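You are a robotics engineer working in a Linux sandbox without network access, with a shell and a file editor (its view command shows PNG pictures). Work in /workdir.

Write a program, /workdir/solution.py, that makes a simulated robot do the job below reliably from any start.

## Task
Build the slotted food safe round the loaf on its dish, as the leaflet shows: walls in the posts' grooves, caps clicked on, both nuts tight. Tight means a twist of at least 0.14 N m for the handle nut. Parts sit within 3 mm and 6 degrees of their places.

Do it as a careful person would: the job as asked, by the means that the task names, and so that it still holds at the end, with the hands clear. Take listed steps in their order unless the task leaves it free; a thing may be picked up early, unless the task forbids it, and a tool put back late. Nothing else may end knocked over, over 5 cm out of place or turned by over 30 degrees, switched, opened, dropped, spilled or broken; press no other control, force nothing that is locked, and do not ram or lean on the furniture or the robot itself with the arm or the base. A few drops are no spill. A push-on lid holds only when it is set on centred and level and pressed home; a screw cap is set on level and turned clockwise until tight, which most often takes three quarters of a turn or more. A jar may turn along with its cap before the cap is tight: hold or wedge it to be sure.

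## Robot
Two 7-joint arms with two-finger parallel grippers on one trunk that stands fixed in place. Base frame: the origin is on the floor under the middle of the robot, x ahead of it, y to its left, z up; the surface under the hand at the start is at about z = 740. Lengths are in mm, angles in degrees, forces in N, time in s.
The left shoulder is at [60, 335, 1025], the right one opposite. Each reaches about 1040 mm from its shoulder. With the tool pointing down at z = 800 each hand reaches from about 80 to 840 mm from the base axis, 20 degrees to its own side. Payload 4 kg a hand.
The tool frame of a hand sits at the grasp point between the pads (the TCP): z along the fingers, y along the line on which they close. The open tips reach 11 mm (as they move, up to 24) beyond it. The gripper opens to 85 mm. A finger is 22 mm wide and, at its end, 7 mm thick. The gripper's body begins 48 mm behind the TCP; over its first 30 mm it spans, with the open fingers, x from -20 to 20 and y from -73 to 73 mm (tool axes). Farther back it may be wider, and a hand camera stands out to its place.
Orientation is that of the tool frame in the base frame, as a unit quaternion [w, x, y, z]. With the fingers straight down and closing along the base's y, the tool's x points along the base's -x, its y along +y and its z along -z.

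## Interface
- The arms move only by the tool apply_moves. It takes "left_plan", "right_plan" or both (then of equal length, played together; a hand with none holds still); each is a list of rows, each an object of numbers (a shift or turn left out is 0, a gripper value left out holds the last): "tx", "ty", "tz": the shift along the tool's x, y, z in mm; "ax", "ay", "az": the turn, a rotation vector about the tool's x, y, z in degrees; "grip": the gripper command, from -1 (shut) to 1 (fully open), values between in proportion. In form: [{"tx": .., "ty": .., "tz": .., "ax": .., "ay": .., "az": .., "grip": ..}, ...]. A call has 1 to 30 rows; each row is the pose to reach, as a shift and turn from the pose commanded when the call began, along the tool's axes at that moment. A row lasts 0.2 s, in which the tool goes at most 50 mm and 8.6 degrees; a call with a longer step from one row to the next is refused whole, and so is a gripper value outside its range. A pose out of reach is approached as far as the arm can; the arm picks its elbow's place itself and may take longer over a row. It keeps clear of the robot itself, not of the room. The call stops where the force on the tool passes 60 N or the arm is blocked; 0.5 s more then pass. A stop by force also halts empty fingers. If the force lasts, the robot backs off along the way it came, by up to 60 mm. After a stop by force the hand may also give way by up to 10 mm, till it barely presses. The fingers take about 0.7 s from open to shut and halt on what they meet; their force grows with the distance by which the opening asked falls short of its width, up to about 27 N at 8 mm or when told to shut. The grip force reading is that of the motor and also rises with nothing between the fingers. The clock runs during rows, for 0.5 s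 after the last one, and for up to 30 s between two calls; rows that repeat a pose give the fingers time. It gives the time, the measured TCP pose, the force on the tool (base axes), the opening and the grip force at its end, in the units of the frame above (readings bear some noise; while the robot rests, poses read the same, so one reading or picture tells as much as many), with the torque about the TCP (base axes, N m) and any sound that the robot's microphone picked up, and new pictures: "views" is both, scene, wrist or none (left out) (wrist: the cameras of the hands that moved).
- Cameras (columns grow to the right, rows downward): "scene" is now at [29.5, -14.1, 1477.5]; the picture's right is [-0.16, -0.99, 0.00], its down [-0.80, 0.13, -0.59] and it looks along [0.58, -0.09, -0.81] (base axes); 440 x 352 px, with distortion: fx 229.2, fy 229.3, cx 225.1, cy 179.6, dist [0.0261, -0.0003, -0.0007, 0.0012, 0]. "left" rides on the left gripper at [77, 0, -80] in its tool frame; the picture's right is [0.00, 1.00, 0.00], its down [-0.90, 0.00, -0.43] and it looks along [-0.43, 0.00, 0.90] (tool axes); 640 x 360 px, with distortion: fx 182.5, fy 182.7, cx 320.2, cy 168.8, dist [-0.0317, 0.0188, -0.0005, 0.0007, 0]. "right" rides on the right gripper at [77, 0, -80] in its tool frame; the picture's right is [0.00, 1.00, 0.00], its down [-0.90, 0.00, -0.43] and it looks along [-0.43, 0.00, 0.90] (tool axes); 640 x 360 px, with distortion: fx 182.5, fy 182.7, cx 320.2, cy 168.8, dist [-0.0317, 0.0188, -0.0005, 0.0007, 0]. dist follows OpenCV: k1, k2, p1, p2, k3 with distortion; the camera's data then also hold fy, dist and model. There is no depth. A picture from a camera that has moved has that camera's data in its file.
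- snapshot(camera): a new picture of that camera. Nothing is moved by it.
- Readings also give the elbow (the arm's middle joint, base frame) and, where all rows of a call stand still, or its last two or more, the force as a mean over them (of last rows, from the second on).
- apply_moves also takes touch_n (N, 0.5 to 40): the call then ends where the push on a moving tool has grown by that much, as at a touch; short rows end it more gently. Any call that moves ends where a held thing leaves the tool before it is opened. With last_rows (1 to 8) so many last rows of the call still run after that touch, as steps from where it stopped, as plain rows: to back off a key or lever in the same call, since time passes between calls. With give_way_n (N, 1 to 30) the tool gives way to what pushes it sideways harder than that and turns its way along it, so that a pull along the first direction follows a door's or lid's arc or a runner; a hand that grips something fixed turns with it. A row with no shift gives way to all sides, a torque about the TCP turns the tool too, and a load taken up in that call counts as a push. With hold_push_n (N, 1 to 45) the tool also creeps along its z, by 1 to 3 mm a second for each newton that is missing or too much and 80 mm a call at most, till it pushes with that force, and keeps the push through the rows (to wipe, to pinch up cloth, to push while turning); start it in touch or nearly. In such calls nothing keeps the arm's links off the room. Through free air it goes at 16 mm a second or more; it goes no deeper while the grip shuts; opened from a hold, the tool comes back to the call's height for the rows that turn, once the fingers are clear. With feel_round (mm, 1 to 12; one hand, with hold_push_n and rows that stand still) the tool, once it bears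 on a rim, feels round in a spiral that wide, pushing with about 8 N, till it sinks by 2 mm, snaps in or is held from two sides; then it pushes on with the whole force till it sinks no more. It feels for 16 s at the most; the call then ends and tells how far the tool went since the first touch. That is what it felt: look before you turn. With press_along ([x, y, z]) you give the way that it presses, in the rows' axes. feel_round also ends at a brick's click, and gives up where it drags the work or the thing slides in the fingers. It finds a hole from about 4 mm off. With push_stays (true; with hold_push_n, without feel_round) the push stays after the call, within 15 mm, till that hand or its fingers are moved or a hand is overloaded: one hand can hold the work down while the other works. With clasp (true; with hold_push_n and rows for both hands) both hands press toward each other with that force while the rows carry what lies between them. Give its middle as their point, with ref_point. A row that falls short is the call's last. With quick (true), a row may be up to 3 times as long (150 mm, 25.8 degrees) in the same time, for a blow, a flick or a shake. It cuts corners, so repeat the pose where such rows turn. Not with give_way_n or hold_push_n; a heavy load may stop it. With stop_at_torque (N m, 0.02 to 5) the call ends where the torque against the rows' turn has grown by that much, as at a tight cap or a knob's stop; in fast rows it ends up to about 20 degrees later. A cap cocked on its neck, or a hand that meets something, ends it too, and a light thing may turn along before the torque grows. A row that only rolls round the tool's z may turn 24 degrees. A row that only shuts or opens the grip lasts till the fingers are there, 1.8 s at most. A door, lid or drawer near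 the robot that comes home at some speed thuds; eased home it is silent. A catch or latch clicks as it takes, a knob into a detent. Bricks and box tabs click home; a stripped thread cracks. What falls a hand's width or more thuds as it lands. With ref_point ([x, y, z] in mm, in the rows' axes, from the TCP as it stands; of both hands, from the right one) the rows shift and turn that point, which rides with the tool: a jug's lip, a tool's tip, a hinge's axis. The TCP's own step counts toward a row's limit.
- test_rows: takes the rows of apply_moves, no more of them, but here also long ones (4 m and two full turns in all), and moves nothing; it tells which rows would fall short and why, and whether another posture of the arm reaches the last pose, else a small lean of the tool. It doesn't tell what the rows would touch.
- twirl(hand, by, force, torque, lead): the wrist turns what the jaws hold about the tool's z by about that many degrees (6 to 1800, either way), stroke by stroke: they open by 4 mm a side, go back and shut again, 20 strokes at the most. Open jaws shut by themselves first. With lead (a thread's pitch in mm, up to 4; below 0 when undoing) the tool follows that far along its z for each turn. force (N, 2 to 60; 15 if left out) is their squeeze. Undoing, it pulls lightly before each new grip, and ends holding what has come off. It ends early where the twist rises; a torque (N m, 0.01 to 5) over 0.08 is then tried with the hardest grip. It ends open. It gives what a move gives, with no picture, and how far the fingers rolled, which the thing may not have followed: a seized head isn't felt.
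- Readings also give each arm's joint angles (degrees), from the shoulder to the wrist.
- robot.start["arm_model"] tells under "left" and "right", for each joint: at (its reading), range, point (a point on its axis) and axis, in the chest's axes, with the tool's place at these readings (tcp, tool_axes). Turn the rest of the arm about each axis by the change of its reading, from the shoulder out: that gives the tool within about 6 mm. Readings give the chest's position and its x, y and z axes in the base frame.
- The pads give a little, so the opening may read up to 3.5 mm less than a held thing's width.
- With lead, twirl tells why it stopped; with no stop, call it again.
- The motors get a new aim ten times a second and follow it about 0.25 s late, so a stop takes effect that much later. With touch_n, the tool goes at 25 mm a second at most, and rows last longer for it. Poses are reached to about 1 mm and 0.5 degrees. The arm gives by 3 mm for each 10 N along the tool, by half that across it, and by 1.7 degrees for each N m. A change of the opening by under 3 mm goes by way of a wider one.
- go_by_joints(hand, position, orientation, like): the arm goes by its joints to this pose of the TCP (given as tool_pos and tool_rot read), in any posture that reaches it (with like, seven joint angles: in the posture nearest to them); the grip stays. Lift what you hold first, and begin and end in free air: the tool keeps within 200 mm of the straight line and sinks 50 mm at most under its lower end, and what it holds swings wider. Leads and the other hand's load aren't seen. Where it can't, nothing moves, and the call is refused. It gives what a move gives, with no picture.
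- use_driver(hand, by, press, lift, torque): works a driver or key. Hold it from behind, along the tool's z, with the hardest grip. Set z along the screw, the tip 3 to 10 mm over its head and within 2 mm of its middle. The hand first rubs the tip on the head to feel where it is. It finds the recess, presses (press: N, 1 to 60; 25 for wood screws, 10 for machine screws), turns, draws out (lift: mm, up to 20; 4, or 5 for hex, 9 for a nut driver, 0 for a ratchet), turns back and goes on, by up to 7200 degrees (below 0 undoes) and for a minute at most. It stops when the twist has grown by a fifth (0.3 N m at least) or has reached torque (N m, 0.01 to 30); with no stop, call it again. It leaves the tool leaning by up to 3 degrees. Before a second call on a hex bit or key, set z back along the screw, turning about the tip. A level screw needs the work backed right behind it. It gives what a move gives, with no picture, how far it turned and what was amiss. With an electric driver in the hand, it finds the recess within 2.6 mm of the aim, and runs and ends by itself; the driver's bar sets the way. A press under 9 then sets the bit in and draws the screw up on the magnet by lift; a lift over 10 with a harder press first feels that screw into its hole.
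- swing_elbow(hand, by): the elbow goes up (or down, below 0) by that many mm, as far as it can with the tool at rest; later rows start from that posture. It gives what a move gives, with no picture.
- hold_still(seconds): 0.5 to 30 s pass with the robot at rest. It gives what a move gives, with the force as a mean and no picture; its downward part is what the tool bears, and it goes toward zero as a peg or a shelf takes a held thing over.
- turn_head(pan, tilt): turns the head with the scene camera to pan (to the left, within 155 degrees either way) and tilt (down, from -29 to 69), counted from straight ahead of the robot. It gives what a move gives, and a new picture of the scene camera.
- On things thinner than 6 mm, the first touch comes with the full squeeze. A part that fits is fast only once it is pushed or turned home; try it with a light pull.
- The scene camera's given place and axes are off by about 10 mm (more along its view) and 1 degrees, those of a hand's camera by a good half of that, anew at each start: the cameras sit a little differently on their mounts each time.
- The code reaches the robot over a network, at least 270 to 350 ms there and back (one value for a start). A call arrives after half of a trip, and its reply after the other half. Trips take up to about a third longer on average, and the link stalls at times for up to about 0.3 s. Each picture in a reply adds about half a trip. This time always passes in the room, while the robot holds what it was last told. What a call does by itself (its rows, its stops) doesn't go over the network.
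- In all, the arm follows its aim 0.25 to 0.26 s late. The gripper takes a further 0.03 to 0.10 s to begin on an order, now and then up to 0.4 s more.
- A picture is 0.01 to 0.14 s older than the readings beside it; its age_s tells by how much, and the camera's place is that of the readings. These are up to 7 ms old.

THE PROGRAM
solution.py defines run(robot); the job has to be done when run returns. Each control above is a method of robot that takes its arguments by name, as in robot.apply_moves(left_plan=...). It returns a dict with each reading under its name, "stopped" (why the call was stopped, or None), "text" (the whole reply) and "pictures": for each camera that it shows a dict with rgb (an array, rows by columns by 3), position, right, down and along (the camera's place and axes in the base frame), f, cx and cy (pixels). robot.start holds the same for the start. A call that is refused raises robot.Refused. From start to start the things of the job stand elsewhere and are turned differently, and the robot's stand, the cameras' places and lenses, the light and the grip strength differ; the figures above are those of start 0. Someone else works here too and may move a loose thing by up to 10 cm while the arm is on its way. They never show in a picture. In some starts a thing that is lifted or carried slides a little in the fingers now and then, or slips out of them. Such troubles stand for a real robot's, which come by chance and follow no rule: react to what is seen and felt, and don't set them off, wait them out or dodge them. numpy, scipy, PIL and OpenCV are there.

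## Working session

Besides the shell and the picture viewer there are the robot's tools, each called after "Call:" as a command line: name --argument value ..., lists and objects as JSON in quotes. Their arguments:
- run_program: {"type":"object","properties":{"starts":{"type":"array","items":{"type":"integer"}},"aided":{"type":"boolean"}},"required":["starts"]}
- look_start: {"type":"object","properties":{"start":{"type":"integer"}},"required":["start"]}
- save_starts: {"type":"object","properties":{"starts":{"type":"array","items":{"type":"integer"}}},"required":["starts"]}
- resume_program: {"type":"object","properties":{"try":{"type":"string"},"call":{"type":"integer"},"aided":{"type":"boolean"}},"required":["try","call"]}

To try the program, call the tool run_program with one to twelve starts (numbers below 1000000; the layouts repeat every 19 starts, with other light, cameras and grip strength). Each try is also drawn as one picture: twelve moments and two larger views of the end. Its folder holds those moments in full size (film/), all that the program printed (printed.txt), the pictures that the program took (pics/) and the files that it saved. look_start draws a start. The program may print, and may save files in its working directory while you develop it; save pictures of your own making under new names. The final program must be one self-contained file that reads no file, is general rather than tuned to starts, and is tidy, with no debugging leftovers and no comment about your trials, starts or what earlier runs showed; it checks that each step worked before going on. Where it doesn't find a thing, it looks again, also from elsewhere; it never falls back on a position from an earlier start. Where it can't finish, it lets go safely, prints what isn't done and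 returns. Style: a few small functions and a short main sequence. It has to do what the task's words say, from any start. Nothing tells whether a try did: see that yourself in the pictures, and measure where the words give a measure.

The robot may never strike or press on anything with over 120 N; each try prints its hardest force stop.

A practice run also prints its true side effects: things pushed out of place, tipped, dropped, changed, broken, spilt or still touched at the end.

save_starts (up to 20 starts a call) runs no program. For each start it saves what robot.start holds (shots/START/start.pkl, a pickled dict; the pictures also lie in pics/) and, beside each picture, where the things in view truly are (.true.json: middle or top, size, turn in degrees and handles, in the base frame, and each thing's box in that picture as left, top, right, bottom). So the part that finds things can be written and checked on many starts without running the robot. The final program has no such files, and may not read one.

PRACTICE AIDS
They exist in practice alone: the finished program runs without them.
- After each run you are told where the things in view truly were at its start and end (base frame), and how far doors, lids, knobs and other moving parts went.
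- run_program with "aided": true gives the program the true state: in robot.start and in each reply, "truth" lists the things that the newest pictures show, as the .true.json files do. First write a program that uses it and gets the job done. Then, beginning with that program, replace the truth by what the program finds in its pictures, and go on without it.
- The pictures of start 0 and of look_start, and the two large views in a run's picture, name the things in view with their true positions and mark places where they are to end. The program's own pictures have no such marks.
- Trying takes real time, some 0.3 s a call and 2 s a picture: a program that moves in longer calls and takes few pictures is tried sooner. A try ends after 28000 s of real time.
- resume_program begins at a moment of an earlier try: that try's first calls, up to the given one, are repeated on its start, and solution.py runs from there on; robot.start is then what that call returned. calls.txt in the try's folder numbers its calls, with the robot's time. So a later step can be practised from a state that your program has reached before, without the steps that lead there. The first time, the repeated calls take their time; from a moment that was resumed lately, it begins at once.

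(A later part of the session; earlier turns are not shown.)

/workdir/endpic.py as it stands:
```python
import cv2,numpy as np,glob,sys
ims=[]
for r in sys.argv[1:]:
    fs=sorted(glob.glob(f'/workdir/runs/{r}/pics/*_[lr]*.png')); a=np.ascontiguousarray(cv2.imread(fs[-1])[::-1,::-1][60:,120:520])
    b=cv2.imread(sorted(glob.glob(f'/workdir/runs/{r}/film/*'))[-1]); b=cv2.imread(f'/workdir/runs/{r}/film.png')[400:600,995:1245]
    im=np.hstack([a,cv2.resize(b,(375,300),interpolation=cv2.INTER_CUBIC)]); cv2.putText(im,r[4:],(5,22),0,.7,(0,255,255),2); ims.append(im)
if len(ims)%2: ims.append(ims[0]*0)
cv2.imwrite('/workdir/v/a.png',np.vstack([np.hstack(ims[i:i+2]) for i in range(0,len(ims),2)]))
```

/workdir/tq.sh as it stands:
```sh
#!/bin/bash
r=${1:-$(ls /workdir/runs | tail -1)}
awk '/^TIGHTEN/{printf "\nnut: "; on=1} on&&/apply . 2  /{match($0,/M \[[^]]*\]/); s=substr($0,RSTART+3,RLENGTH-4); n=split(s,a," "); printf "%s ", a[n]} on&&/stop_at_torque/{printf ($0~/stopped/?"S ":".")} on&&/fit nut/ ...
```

View /workdir/v/a.png

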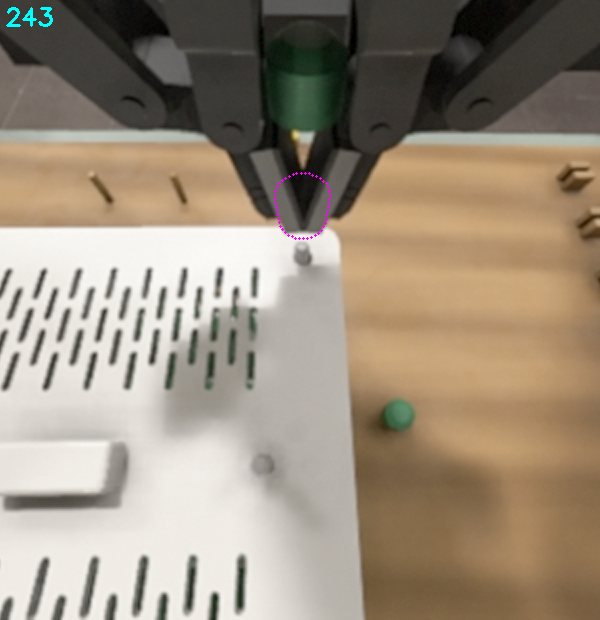

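Call:
run_program --starts '[140,141,143,145,146,147,148,149]'

```text
start 140: the program ran to its end; ended at 1042 s after 385 calls; force stops 0; side effects: none; picture: runs/041_start140/film.png
truly, at the start (base frame, mm): cake dish middle [271.0, -331.0, 758.0], turned 47.0 degrees; carrot cake loaf middle [305.0, -475.0, 770.0], turned 36.0 degrees; corner post middle [287.0, 30.0, 792.0], turned -90.0 degrees; corner post middle [287.0, -28.0, 792.0], turned -180.0 degrees; corner post middle [287.0, -86.0, 792.0], turned 90.0 degrees; corner post middle [287.0, -144.0, 792.0], turned 0.0 degrees; slotted wall middle [269.0, 270.0, 792.0], turned -90.0 degrees; slotted wall middle [314.0, 270.0, 792.0], turned -90.0 degrees; slotted wall middle [359.0, 270.0, 792.0], turned -90.0 degrees; slotted wall middle [404.0, 270.0, 792.0], turned -90.0 degrees; slotted roof middle [487.0, -305.0, 761.0], turned -87.0 degrees; bow handle middle [564.0, 348.0, 776.0], turned -53.0 degrees; rod cap middle [468.0, 261.0, 758.0], turned 179.0 degrees; rod cap middle [426.0, 354.0, 758.0], turned 14.0 degrees; rod cap middle [397.0, 177.0, 758.0], turned 81.0 degrees; rod cap middle [435.0, 226.0, 758.0], turned -174.0 degrees
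truly, at the end (base frame, mm): cake dish middle [472.0, -71.0, 770.0], turned 91.0 degrees; carrot cake loaf middle [472.0, -70.0, 786.0], turned 91.0 degrees; corner post middle [395.0, 5.0, 804.0], turned -89.0 degrees; corner post middle [547.0, -145.0, 804.0], turned 92.0 degrees; corner post middle [397.0, -145.0, 804.0], turned 0.0 degrees; slotted wall middle [471.0, -145.0, 804.0], turned -179.0 degrees; slotted wall middle [546.0, -68.0, 804.0], turned -90.0 degrees; slotted wall middle [471.0, 5.0, 804.0], turned -179.0 degrees; slotted wall middle [396.0, -70.0, 804.0], turned -90.0 degrees; slotted roof middle [471.0, -70.0, 858.0], turned -90.0 degrees; bow handle middle [472.0, -71.0, 877.0], turned -90.0 degrees; rod cap middle [547.0, -144.0, 859.0], turned -152.0 degrees; rod cap middle [396.0, 4.0, 859.0], turned -16.0 degrees; rod cap middle [546.0, 6.0, 859.0], turned 66.0 degrees; rod cap middle [397.0, -146.0, 859.0], turned -174.0 degrees; handle nut middle [471.0, -132.0, 863.0], turned -71.0 degrees
Trouble: the right hand did not get through: None

start 141: the program ran to its end; ended at 1146 s after 471 calls; force stops 0; side effects: none; picture: runs/041_start141/film.png
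truly, at the start (base frame, mm): cake dish middle [397.0, -250.0, 758.0], turned -11.0 degrees; carrot cake loaf middle [409.0, -454.0, 770.0], turned -154.0 degrees; corner post middle [387.0, 80.0, 792.0], turned -90.0 degrees; corner post middle [387.0, 22.0, 792.0], turned 180.0 degrees; corner post middle [387.0, -36.0, 792.0], turned 90.0 degrees; corner post middle [387.0, -94.0, 792.0], turned 0.0 degrees; slotted wall middle [369.0, 320.0, 792.0], turned -90.0 degrees; slotted wall middle [414.0, 320.0, 792.0], turned -90.0 degrees; slotted wall middle [459.0, 320.0, 792.0], turned -90.0 degrees; slotted wall middle [504.0, 320.0, 792.0], turned -90.0 degrees; slotted roof middle [587.0, -255.0, 761.0], turned -87.0 degrees; bow handle middle [588.0, 307.0, 776.0], turned 71.0 degrees; rod cap middle [566.0, 201.0, 758.0], turned -40.0 degrees; rod cap middle [719.0, 394.0, 748.0], turned -146.0 degrees; rod cap middle [650.0, 97.0, 758.0], turned 34.0 degrees; rod cap middle [764.0, 222.0, 748.0], turned -62.0 degrees
truly, at the end (base frame, mm): cake dish middle [572.0, -21.0, 770.0], turned 90.0 degrees; carrot cake loaf middle [572.0, -21.0, 786.0], turned -90.0 degrees; corner post middle [497.0, -96.0, 804.0], turned -90.0 degrees; corner post middle [497.0, 55.0, 804.0], turned -92.0 degrees; corner post middle [647.0, -95.0, 804.0], turned 90.0 degrees; corner post middle [647.0, 55.0, 804.0], turned 179.0 degrees; slotted wall middle [370.0, 320.0, 792.0], turned -90.0 degrees; slotted wall middle [415.0, 320.0, 792.0], turned -90.0 degrees; slotted wall middle [460.0, 319.0, 792.0], turned -90.0 degrees; slotted wall middle [571.0, 54.0, 804.0], turned -180.0 degrees; slotted roof middle [587.0, -255.0, 761.0], turned -87.0 degrees; bow handle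 middle [588.0, 307.0, 776.0], turned 71.0 degrees; rod cap middle [764.0, 222.0, 748.0], turned -62.0 degrees; handle nut middle [462.0, 196.0, 756.0], turned -91.0 degrees; handle nut middle [350.0, 211.0, 756.0], turned -129.0 degrees
Trouble: the wall does not go in
Trouble: the wall does not go in
Trouble: the wall does not go in
Trouble: the wall does not go in
Not done: wall, roof, cap, handle, nut (the wall does not go in)

start 143: the program ran to its end; ended at 1217 s after 461 calls; force stops 0; side effects: none; picture: runs/041_start143/film.png
truly, at the start (base frame, mm): cake dish middle [317.0, -230.0, 758.0], turned -14.0 degrees; carrot cake loaf middle [349.0, -479.0, 770.0], turned -68.0 degrees; corner post middle [337.0, 30.0, 792.0], turned -90.0 degrees; corner post middle [337.0, -28.0, 792.0], turned -180.0 degrees; corner post middle [337.0, -86.0, 792.0], turned 90.0 degrees; corner post middle [337.0, -144.0, 792.0], turned 0.0 degrees; slotted wall middle [319.0, 270.0, 792.0], turned -90.0 degrees; slotted wall middle [364.0, 270.0, 792.0], turned -90.0 degrees; slotted wall middle [409.0, 270.0, 792.0], turned -90.0 degrees; slotted wall middle [454.0, 270.0, 792.0], turned -90.0 degrees; slotted roof middle [535.0, -314.0, 761.0], turned 23.0 degrees; bow handle middle [537.0, 348.0, 776.0], turned -56.0 degrees; rod cap middle [509.0, 238.0, 758.0], turned 6.0 degrees; rod cap middle [404.0, 382.0, 748.0], turned -136.0 degrees; rod cap middle [683.0, 192.0, 748.0], turned 96.0 degrees; rod cap middle [713.0, 296.0, 748.0], turned -26.0 degrees
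truly, at the end (base frame, mm): cake dish middle [521.0, -68.0, 770.0], turned -88.0 degrees; carrot cake loaf middle [521.0, -68.0, 786.0], turned 92.0 degrees; corner post middle [442.0, 3.0, 804.0], turned -88.0 degrees; corner post middle [599.0, -141.0, 804.0], turned 93.0 degrees; corner post middle [449.0, -147.0, 804.0], turned 1.0 degrees; corner post middle [593.0, 9.0, 804.0], turned -178.0 degrees; slotted wall middle [596.0, -65.0, 804.0], turned -88.0 degrees; slotted wall middle [523.0, -144.0, 804.0], turned 2.0 degrees; slotted wall middle [517.0, 6.0, 804.0], turned 2.0 degrees; slotted wall middle [446.0, -72.0, 804.0], turned -88.0 degrees; slotted roof middle [521.0, -69.0, 858.0], turned -88.0 degrees; bow handle middle [520.0, -69.0, 877.0], turned -88.0 degrees; rod cap middle [449.0, -147.0, 859.0], turned 9.0 degrees; rod cap middle [599.0, -141.0, 859.0], turned -149.0 degrees; rod cap middle [593.0, 9.0, 859.0], turned 113.0 degrees; rod cap middle [443.0, 3.0, 859.0], turned -24.0 degrees
Trouble: the fingers missed the cap
Trouble: the cap is not where it was seen
Trouble: the handle slipped out of the fingers

start 145: the program ran to its end; ended at 1089 s after 418 calls; force stops 0; side effects: none; picture: runs/041_start145/film.png
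truly, at the start (base frame, mm): cake dish middle [372.0, -286.0, 758.0], turned -13.0 degrees; carrot cake loaf middle [333.0, -428.0, 770.0], turned -85.0 degrees; corner post middle [387.0, -20.0, 792.0], turned -90.0 degrees; corner post middle [387.0, -78.0, 792.0], turned -180.0 degrees; corner post middle [387.0, -136.0, 792.0], turned 90.0 degrees; corner post middle [387.0, -194.0, 792.0], turned 0.0 degrees; slotted wall middle [369.0, 220.0, 792.0], turned -90.0 degrees; slotted wall middle [414.0, 220.0, 792.0], turned -90.0 degrees; slotted wall middle [459.0, 220.0, 792.0], turned -90.0 degrees; slotted wall middle [504.0, 220.0, 792.0], turned -90.0 degrees; slotted roof middle [580.0, -396.0, 761.0], turned 2.0 degrees; bow handle middle [609.0, 309.0, 776.0], turned 16.0 degrees; rod cap middle [542.0, 105.0, 758.0], turned -133.0 degrees; rod cap middle [622.0, 43.0, 758.0], turned -90.0 degrees; rod cap middle [388.0, 64.0, 758.0], turned 77.0 degrees; rod cap middle [592.0, 243.0, 758.0], turned -62.0 degrees
truly, at the end (base frame, mm): carrot cake loaf middle [571.0, -119.0, 786.0], turned 90.0 degrees; corner post middle [496.0, -44.0, 804.0], turned -90.0 degrees; corner post middle [646.0, -45.0, 804.0], turned 180.0 degrees; corner post middle [495.0, -194.0, 804.0], turned -1.0 degrees; slotted wall middle [571.0, -44.0, 804.0], turned 179.0 degrees; slotted wall middle [646.0, -120.0, 804.0], turned -90.0 degrees; slotted wall middle [496.0, -119.0, 804.0], turned -90.0 degrees; slotted roof middle [571.0, -119.0, 858.0], turned 89.0 degrees; bow handle middle [572.0, -120.0, 877.0], turned 89.0 degrees; rod cap middle [496.0, -44.0, 859.0], turned -75.0 degrees; rod cap middle [495.0, -194.0, 859.0], turned -76.0 degrees; rod cap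 middle [646.0, -45.0, 859.0], turned 28.0 degrees; handle nut middle [570.0, -181.0, 863.0], turned 97.0 degrees; handle nut middle [572.0, -57.0, 863.0], turned -84.0 degrees
Trouble: the fingers missed the cap
Trouble: the cap is not where it was seen

start 146: the program ran to its end; ended at 1170 s after 446 calls; force stops 0; side effects: none; picture: runs/041_start146/film.png
truly, at the start (base frame, mm): cake dish middle [335.0, -258.0, 758.0], turned 65.0 degrees; carrot cake loaf middle [316.0, -447.0, 770.0], turned 85.0 degrees; corner post middle [337.0, 30.0, 792.0], turned -90.0 degrees; corner post middle [337.0, -28.0, 792.0], turned -180.0 degrees; corner post middle [337.0, -86.0, 792.0], turned 90.0 degrees; corner post middle [337.0, -144.0, 792.0], turned 0.0 degrees; slotted wall middle [319.0, 270.0, 792.0], turned -90.0 degrees; slotted wall middle [364.0, 270.0, 792.0], turned -90.0 degrees; slotted wall middle [409.0, 270.0, 792.0], turned -90.0 degrees; slotted wall middle [454.0, 270.0, 792.0], turned -90.0 degrees; slotted roof middle [532.0, -323.0, 761.0], turned -66.0 degrees; bow handle middle [511.0, 256.0, 776.0], turned 88.0 degrees; rod cap middle [624.0, 83.0, 758.0], turned -107.0 degrees; rod cap middle [396.0, 8.0, 758.0], turned 52.0 degrees; rod cap middle [662.0, 362.0, 748.0], turned 6.0 degrees; rod cap middle [552.0, 212.0, 758.0], turned -120.0 degrees
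truly, at the end (base frame, mm): cake dish middle [525.0, -67.0, 770.0], turned 91.0 degrees; carrot cake loaf middle [524.0, -67.0, 786.0], turned -89.0 degrees; corner post middle [448.0, 7.0, 804.0], turned -89.0 degrees; corner post middle [450.0, -143.0, 804.0], turned 1.0 degrees; corner post middle [599.0, 8.0, 804.0], turned -178.0 degrees; slotted wall middle [600.0, -67.0, 804.0], turned -90.0 degrees; slotted wall middle [524.0, 7.0, 804.0], turned 0.0 degrees; slotted wall middle [449.0, -68.0, 804.0], turned -90.0 degrees; slotted roof middle [524.0, -68.0, 858.0], turned -90.0 degrees; bow handle middle [524.0, -68.0, 877.0], turned 90.0 degrees; rod cap middle [450.0, -144.0, 859.0], turned -137.0 degrees; rod cap middle [598.0, 8.0, 859.0], turned 6.0 degrees; rod cap middle [448.0, 6.0, 859.0], turned -164.0 degrees; handle nut middle [524.0, -130.0, 863.0], turned -112.0 degrees; handle nut middle [523.0, -6.0, 863.0], turned -8.0 degrees
Trouble: the dish is not where it was seen

start 147: the program ran to its end; ended at 1089 s after 408 calls; force stops 0; side effects: none; picture: runs/041_start147/film.png
truly, at the start (base frame, mm): cake dish middle [347.0, -270.0, 758.0], turned -86.0 degrees; carrot cake loaf middle [360.0, -487.0, 770.0], turned 83.0 degrees; corner post middle [337.0, 30.0, 792.0], turned -90.0 degrees; corner post middle [337.0, -28.0, 792.0], turned 180.0 degrees; corner post middle [337.0, -86.0, 792.0], turned 90.0 degrees; corner post middle [337.0, -144.0, 792.0], turned 0.0 degrees; slotted wall middle [319.0, 270.0, 792.0], turned -90.0 degrees; slotted wall middle [364.0, 270.0, 792.0], turned -90.0 degrees; slotted wall middle [409.0, 270.0, 792.0], turned -90.0 degrees; slotted wall middle [454.0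, 270.0, 792.0], turned -90.0 degrees; slotted roof middle [537.0, -305.0, 761.0], turned -87.0 degrees; bow handle middle [531.0, 293.0, 776.0], turned 113.0 degrees; rod cap middle [705.0, 208.0, 748.0], turned -31.0 degrees; rod cap middle [617.0, 387.0, 748.0], turned 107.0 degrees; rod cap middle [341.0, 103.0, 758.0], turned -107.0 degrees; rod cap middle [378.0, 120.0, 758.0], turned -27.0 degrees
truly, at the end (base frame, mm): cake dish middle [523.0, -67.0, 770.0], turned -90.0 degrees; carrot cake loaf middle [521.0, -68.0, 786.0], turned -90.0 degrees; corner post middle [446.0, 8.0, 804.0], turned -90.0 degrees; corner post middle [446.0, -142.0, 804.0], turned 0.0 degrees; corner post middle [597.0, 7.0, 804.0], turned 180.0 degrees; slotted wall middle [447.0, -67.0, 804.0], turned 90.0 degrees; slotted wall middle [521.0, 8.0, 804.0], turned 179.0 degrees; slotted wall middle [597.0, -69.0, 804.0], turned -90.0 degrees; slotted roof middle [521.0, -68.0, 858.0], turned -91.0 degrees; bow handle middle [522.0, -68.0, 877.0], turned 89.0 degrees; rod cap middle [446.0, -143.0, 859.0], turned -31.0 degrees; rod cap middle [597.0, 7.0, 859.0], turned 107.0 degrees; rod cap middle [447.0, 7.0, 859.0], turned -107.0 degrees; rod cap middle [596.0, -143.0, 859.0], turned -27.0 degrees; handle nut middle [522.0, -6.0, 863.0], turned 14.0 degrees; handle nut middle [521.0, -130.0, 863.0], turned 130.0 degrees
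Trouble: the nut is not where it was seen

start 148: the program ran to its end; ended at 1061 s after 388 calls; force stops 0; side effects: none; picture: runs/041_start148/film.png
truly, at the start (base frame, mm): cake dish middle [321.0, -243.0, 758.0], turned -135.0 degrees; carrot cake loaf middle [356.0, -515.0, 769.0], turned 89.0 degrees; corner post middle [337.0, 30.0, 792.0], turned -90.0 degrees; corner post middle [337.0, -28.0, 792.0], turned 180.0 degrees; corner post middle [337.0, -86.0, 792.0], turned 90.0 degrees; corner post middle [337.0, -144.0, 792.0], turned 0.0 degrees; slotted wall middle [319.0, 270.0, 792.0], turned -90.0 degrees; slotted wall middle [364.0, 270.0, 792.0], turned -90.0 degrees; slotted wall middle [409.0, 270.0, 792.0], turned -90.0 degrees; slotted wall middle [454.0, 270.0, 792.0], turned -90.0 degrees; slotted roof middle [525.0, -404.0, 761.0], turned 4.0 degrees; bow handle middle [384.0, 3.0, 776.0], turned -82.0 degrees; rod cap middle [424.0, 139.0, 758.0], turned 123.0 degrees; rod cap middle [280.0, 200.0, 758.0], turned 109.0 degrees; rod cap middle [527.0, 170.0, 758.0], turned -158.0 degrees; rod cap middle [647.0, 354.0, 758.0], turned 178.0 degrees
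truly, at the end (base frame, mm): cake dish middle [521.0, -71.0, 770.0], turned 90.0 degrees; carrot cake loaf middle [521.0, -71.0, 786.0], turned 91.0 degrees; corner post middle [446.0, 4.0, 804.0], turned -89.0 degrees; corner post middle [446.0, -146.0, 804.0], turned 0.0 degrees; slotted wall middle [445.0, -71.0, 804.0], turned 90.0 degrees; slotted wall middle [597.0, -71.0, 804.0], turned -90.0 degrees; slotted wall middle [521.0, -147.0, 804.0], turned 0.0 degrees; slotted roof middle [521.0, -71.0, 858.0], turned 89.0 degrees; bow handle middle [522.0, -72.0, 877.0], turned -91.0 degrees; rod cap middle [446.0, -146.0, 859.0], turned 123.0 degrees; rod cap middle [596.0, -146.0, 859.0], turned 138.0 degrees; rod cap middle [596.0, 4.0, 859.0], turned -160.0 degrees; rod cap middle [446.0, 4.0, 859.0], turned 164.0 degrees; handle nut middle [522.0, -9.0, 863.0], turned -130.0 degrees; handle nut middle [520.0, -133.0, 863.0], turned 167.0 degrees

start 149: the program ran to its end; ended at 1139 s after 435 calls; force stops 0; side effects: none; picture: runs/041_start149/film.png
truly, at the start (base frame, mm): cake dish middle [347.0, -270.0, 758.0], turned -86.0 degrees; carrot cake loaf middle [316.0, -371.0, 770.0], turned 2.0 degrees; corner post middle [337.0, 30.0, 792.0], turned -90.0 degrees; corner post middle [337.0, -28.0, 792.0], turned 180.0 degrees; corner post middle [337.0, -86.0, 792.0], turned 90.0 degrees; corner post middle [337.0, -144.0, 792.0], turned 0.0 degrees; slotted wall middle [319.0, 270.0, 792.0], turned -90.0 degrees; slotted wall middle [364.0, 270.0, 792.0], turned -90.0 degrees; slotted wall middle [409.0, 270.0, 792.0], turned -90.0 degrees; slotted wall middle [454.0, 270.0, 792.0], turned -90.0 degrees;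 slotted roof middle [533.0, -422.0, 761.0], turned 51.0 degrees; bow handle middle [510.0, 346.0, 776.0], turned 61.0 degrees; rod cap middle [706.0, 287.0, 748.0], turned 26.0 degrees; rod cap middle [493.0, 233.0, 758.0], turned -115.0 degrees; rod cap middle [308.0, 67.0, 758.0], turned 28.0 degrees; rod cap middle [636.0, -184.0, 758.0], turned -3.0 degrees
truly, at the end (base frame, mm): cake dish middle [518.0, -63.0, 770.0], turned -90.0 degrees; carrot cake loaf middle [518.0, -64.0, 786.0], turned 90.0 degrees; corner post middle [442.0, 11.0, 804.0], turned -90.0 degrees; corner post middle [593.0, -139.0, 804.0], turned 90.0 degrees; corner post middle [443.0, -140.0, 804.0], turned 1.0 degrees; slotted wall middle [442.0, -65.0, 804.0], turned 90.0 degrees; slotted wall middle [592.0, -64.0, 804.0], turned -90.0 degrees; slotted wall middle [517.0, -139.0, 804.0], turned 180.0 degrees; slotted roof middle [519.0, -65.0, 858.0], turned 90.0 degrees; bow handle middle [518.0, -65.0, 877.0], turned 90.0 degrees; rod cap middle [443.0, -140.0, 859.0], turned 12.0 degrees; rod cap middle [593.0, 11.0, 859.0], turned -84.0 degrees; rod cap middle [593.0, -139.0, 859.0], turned 14.0 degrees; rod cap middle [443.0, 10.0, 859.0], turned -3.0 degrees; handle nut middle [519.0, -3.0, 863.0], turned 9.0 degrees; handle nut middle [519.0, -127.0, 863.0], turned 49.0 degrees
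Trouble: the fingers met something
```

```bash
cd /workdir; grep -E '^(SIGHT|TAKE|HEIGHT|!!|==)|fit post|look' runs/041_start141/log.txt | sed -n '/SIGHT post/,/SIGHT wall/p' | cut -c1-150 | head -60; for r in 140 143 145 146 147 148 149; do ./tq.sh 041_start$r | tr '\n' ' ' | sed -e 's/at \[[^]]* \([0-9.]*\) *\]/z\1/g' -e 's/\.\.\.*S//g'; echo; done; python3 endpic.py 041_start140 041_start141 041_start143 041_start145 041_start146 041_start147 041_start148 041_start149
```

```text
SIGHT post right 0.20 [385.1  78.1 750. ]
#82 look right
   fit post share 0.71 125 shift [ 1.2  2.2 -0. ] turn [ 0.   0.  23.4] at [386.3  80.3 750. ] yaw -3.53
TAKE post right 0.21 grip 0.00 [386.3  80.3 750. ] tilt 0.00 lean 0.00 ->  [ 75. -75.  12.   0.   0.  90.] lean 0.00
#89 look right
   fit post share 0.89 102 shift [ 0.  -0.7 -0.3] turn [0.4 0.  0. ] at [497.2 -96.6 877.3] yaw 0.01
   fit post share 0.89 102 shift [ 0.  -0.7 -0.3] turn [0.4 0.  0. ] at [497.2 -96.6 877.3] yaw 0.01
HEIGHT -0.44 off [0.05 0.22]
#93 look right
   fit post share 0.94 115 shift [-0.  -0.1  0. ] turn [ 0.  -0.   0.3] at [496.4 -95.4 762. ] yaw 0.39
== CK 93 post wall 478 cpu 27
SIGHT post right 0.24 [387.   21.8 750. ]
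#95 look right
   fit post share 0.86 125 shift [-0.7  0.1  0. ] turn [0.  0.  4.6] at [386.3  21.9 750. ] yaw 179.90
TAKE post right 0.25 grip 0.00 [386.3  21.9 750. ] tilt 0.00 lean 0.00 ->  [-75. -75.  12.   0.   0.  -0.] lean 0.00
#102 look right
   fit post share 0.98 102 shift [-0.   0.6 -0.4] turn [ 0.3 -0.  -0. ] at [495.9  55.  877.3] yaw -90.03
   fit post share 0.98 102 shift [-0.   0.6 -0.4] turn [ 0.3 -0.  -0. ] at [495.9  55.  877.3] yaw -90.03
HEIGHT -0.17 off [ 0.25 -0.22]
#106 look right
   fit post share 0.83 115 shift [ 0.  -0.   0.4] turn [0.  0.  0.8] at [496.   54.5 762.4] yaw -88.97
== CK 106 post wall 561 cpu 29
SIGHT post right 0.49 [387.  -36.4 750. ]
#108 look right
   fit post share 0.92 126 shift [-0.3  0.2 -0. ] turn [0.  0.  0.1] at [386.7 -36.2 750. ] yaw 90.49
TAKE post right 0.49 grip 0.00 [386.7 -36.2 750. ] tilt 0.00 lean 0.00 ->  [ 75.  75.  12.   0.   0. 180.] lean 0.00
#114 look right
   fit post share 0.93 104 shift [-0.   0.1 -0.7] turn [ 0.6  0.  -0. ] at [645.9 -95.1 875.7] yaw 90.18
   fit post share 0.93 104 shift [-0.   0.1 -0.7] turn [ 0.6  0.  -0. ] at [645.9 -95.1 875.7] yaw 90.18
HEIGHT -0.63 off [0.13 0.28]
#118 look right
   fit post share 0.85 115 shift [-0.   0.  -0.3] turn [ 0.1 -0.   0.3] at [646.9 -95.5 761.7] yaw 90.31
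== CK 118 post wall 639 cpu 30
SIGHT post left 0.82 [387.1 -94.2 750. ]
#121 look left
   fit post share 0.86 127 shift [-0.1  0.3 -0. ] turn [ 0.   0.  -0.6] at [387.  -93.9 750. ] yaw 0.47
TAKE post left 0.53 grip 0.20 [387.  -93.9 750. ] tilt 0.00 lean 10.00 ->  [-75.  75.  12.  -0.  -0. -90.] lean 10.00
#129 look left
   fit post share 0.65 93 shift [-0.7  0.  -1.4] turn [ 0.  0. -0.] at [645.2  54.5 874.9] yaw 179.83
   fit post share 0.65 92 shift [-0.7  0.  -1.4] turn [ 0.  0. -0.] at [645.2  54.5 874.9] yaw 179.83
   fit post share 0.48 88 shift [-2.4  0.  -6.2] turn [ 0.   1.9 -0. ] at [643.5  54.5 870.2] yaw 179.83
HEIGHT -1.43 off [-0.85 -0.2 ]
#133 look left
   fit post share 0.63 110 shift [-0.2 -0.2 -0.1] turn [ 0.  -0.   0.1] at [646.8  54.7 761.9] yaw -179.79
== CK 133 post wall 736 cpu 31
SIGHT wall left 0.06 [502.  319.3 750.1]
 nut: z862.5  0.09 0.11 0.18 0.21 0.25 0.02 z856.1  nut: z862.1  0.15 0.13 0.14 0.21 0.26 0. z856.9  
 nut: z862.5  0.14 0.26 0.23 0. z856.5  nut: z862.9  0.14 0.17 0.22 0.25 -0.04 z856.5  
 nut: z862.7  0.15 0.18 0.2 0.21 0.2 0.16 0.09 0.11 -0.01 0.07 -0.02 0.2 0.38 0.02 z856.7  nut: z862.9  0.18 0.24 0.22 -0.02 z856.9  
 nut: z862.8  0.1 0.15 0.22 0.18 0.14 0.14 0.04 0.08 0. 0.24 -0.05 z856.8  nut: z862.8  0.12 0.13 0.16 0.23 0.24 0. z856.3  
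 nut: z862.6  0.18 0.28 0.36 0.02 z856.6  nut: z862.6  0.1 0.12 0.17 0.25 0.36 -0.01 z856.7  
 nut: z862.2  0.13 0.26 0.25 0.01 z856.4  nut: z862.5  0.16 0.19 0.23 0.3 -0.05 z856.6  
 nut: z862.2  0.13 0.17 0.17 0.25 0.3 0.02 z856.4  nut: z862.1  0.13 0.12 0.22 0.32 -0.02 z855.6  
```

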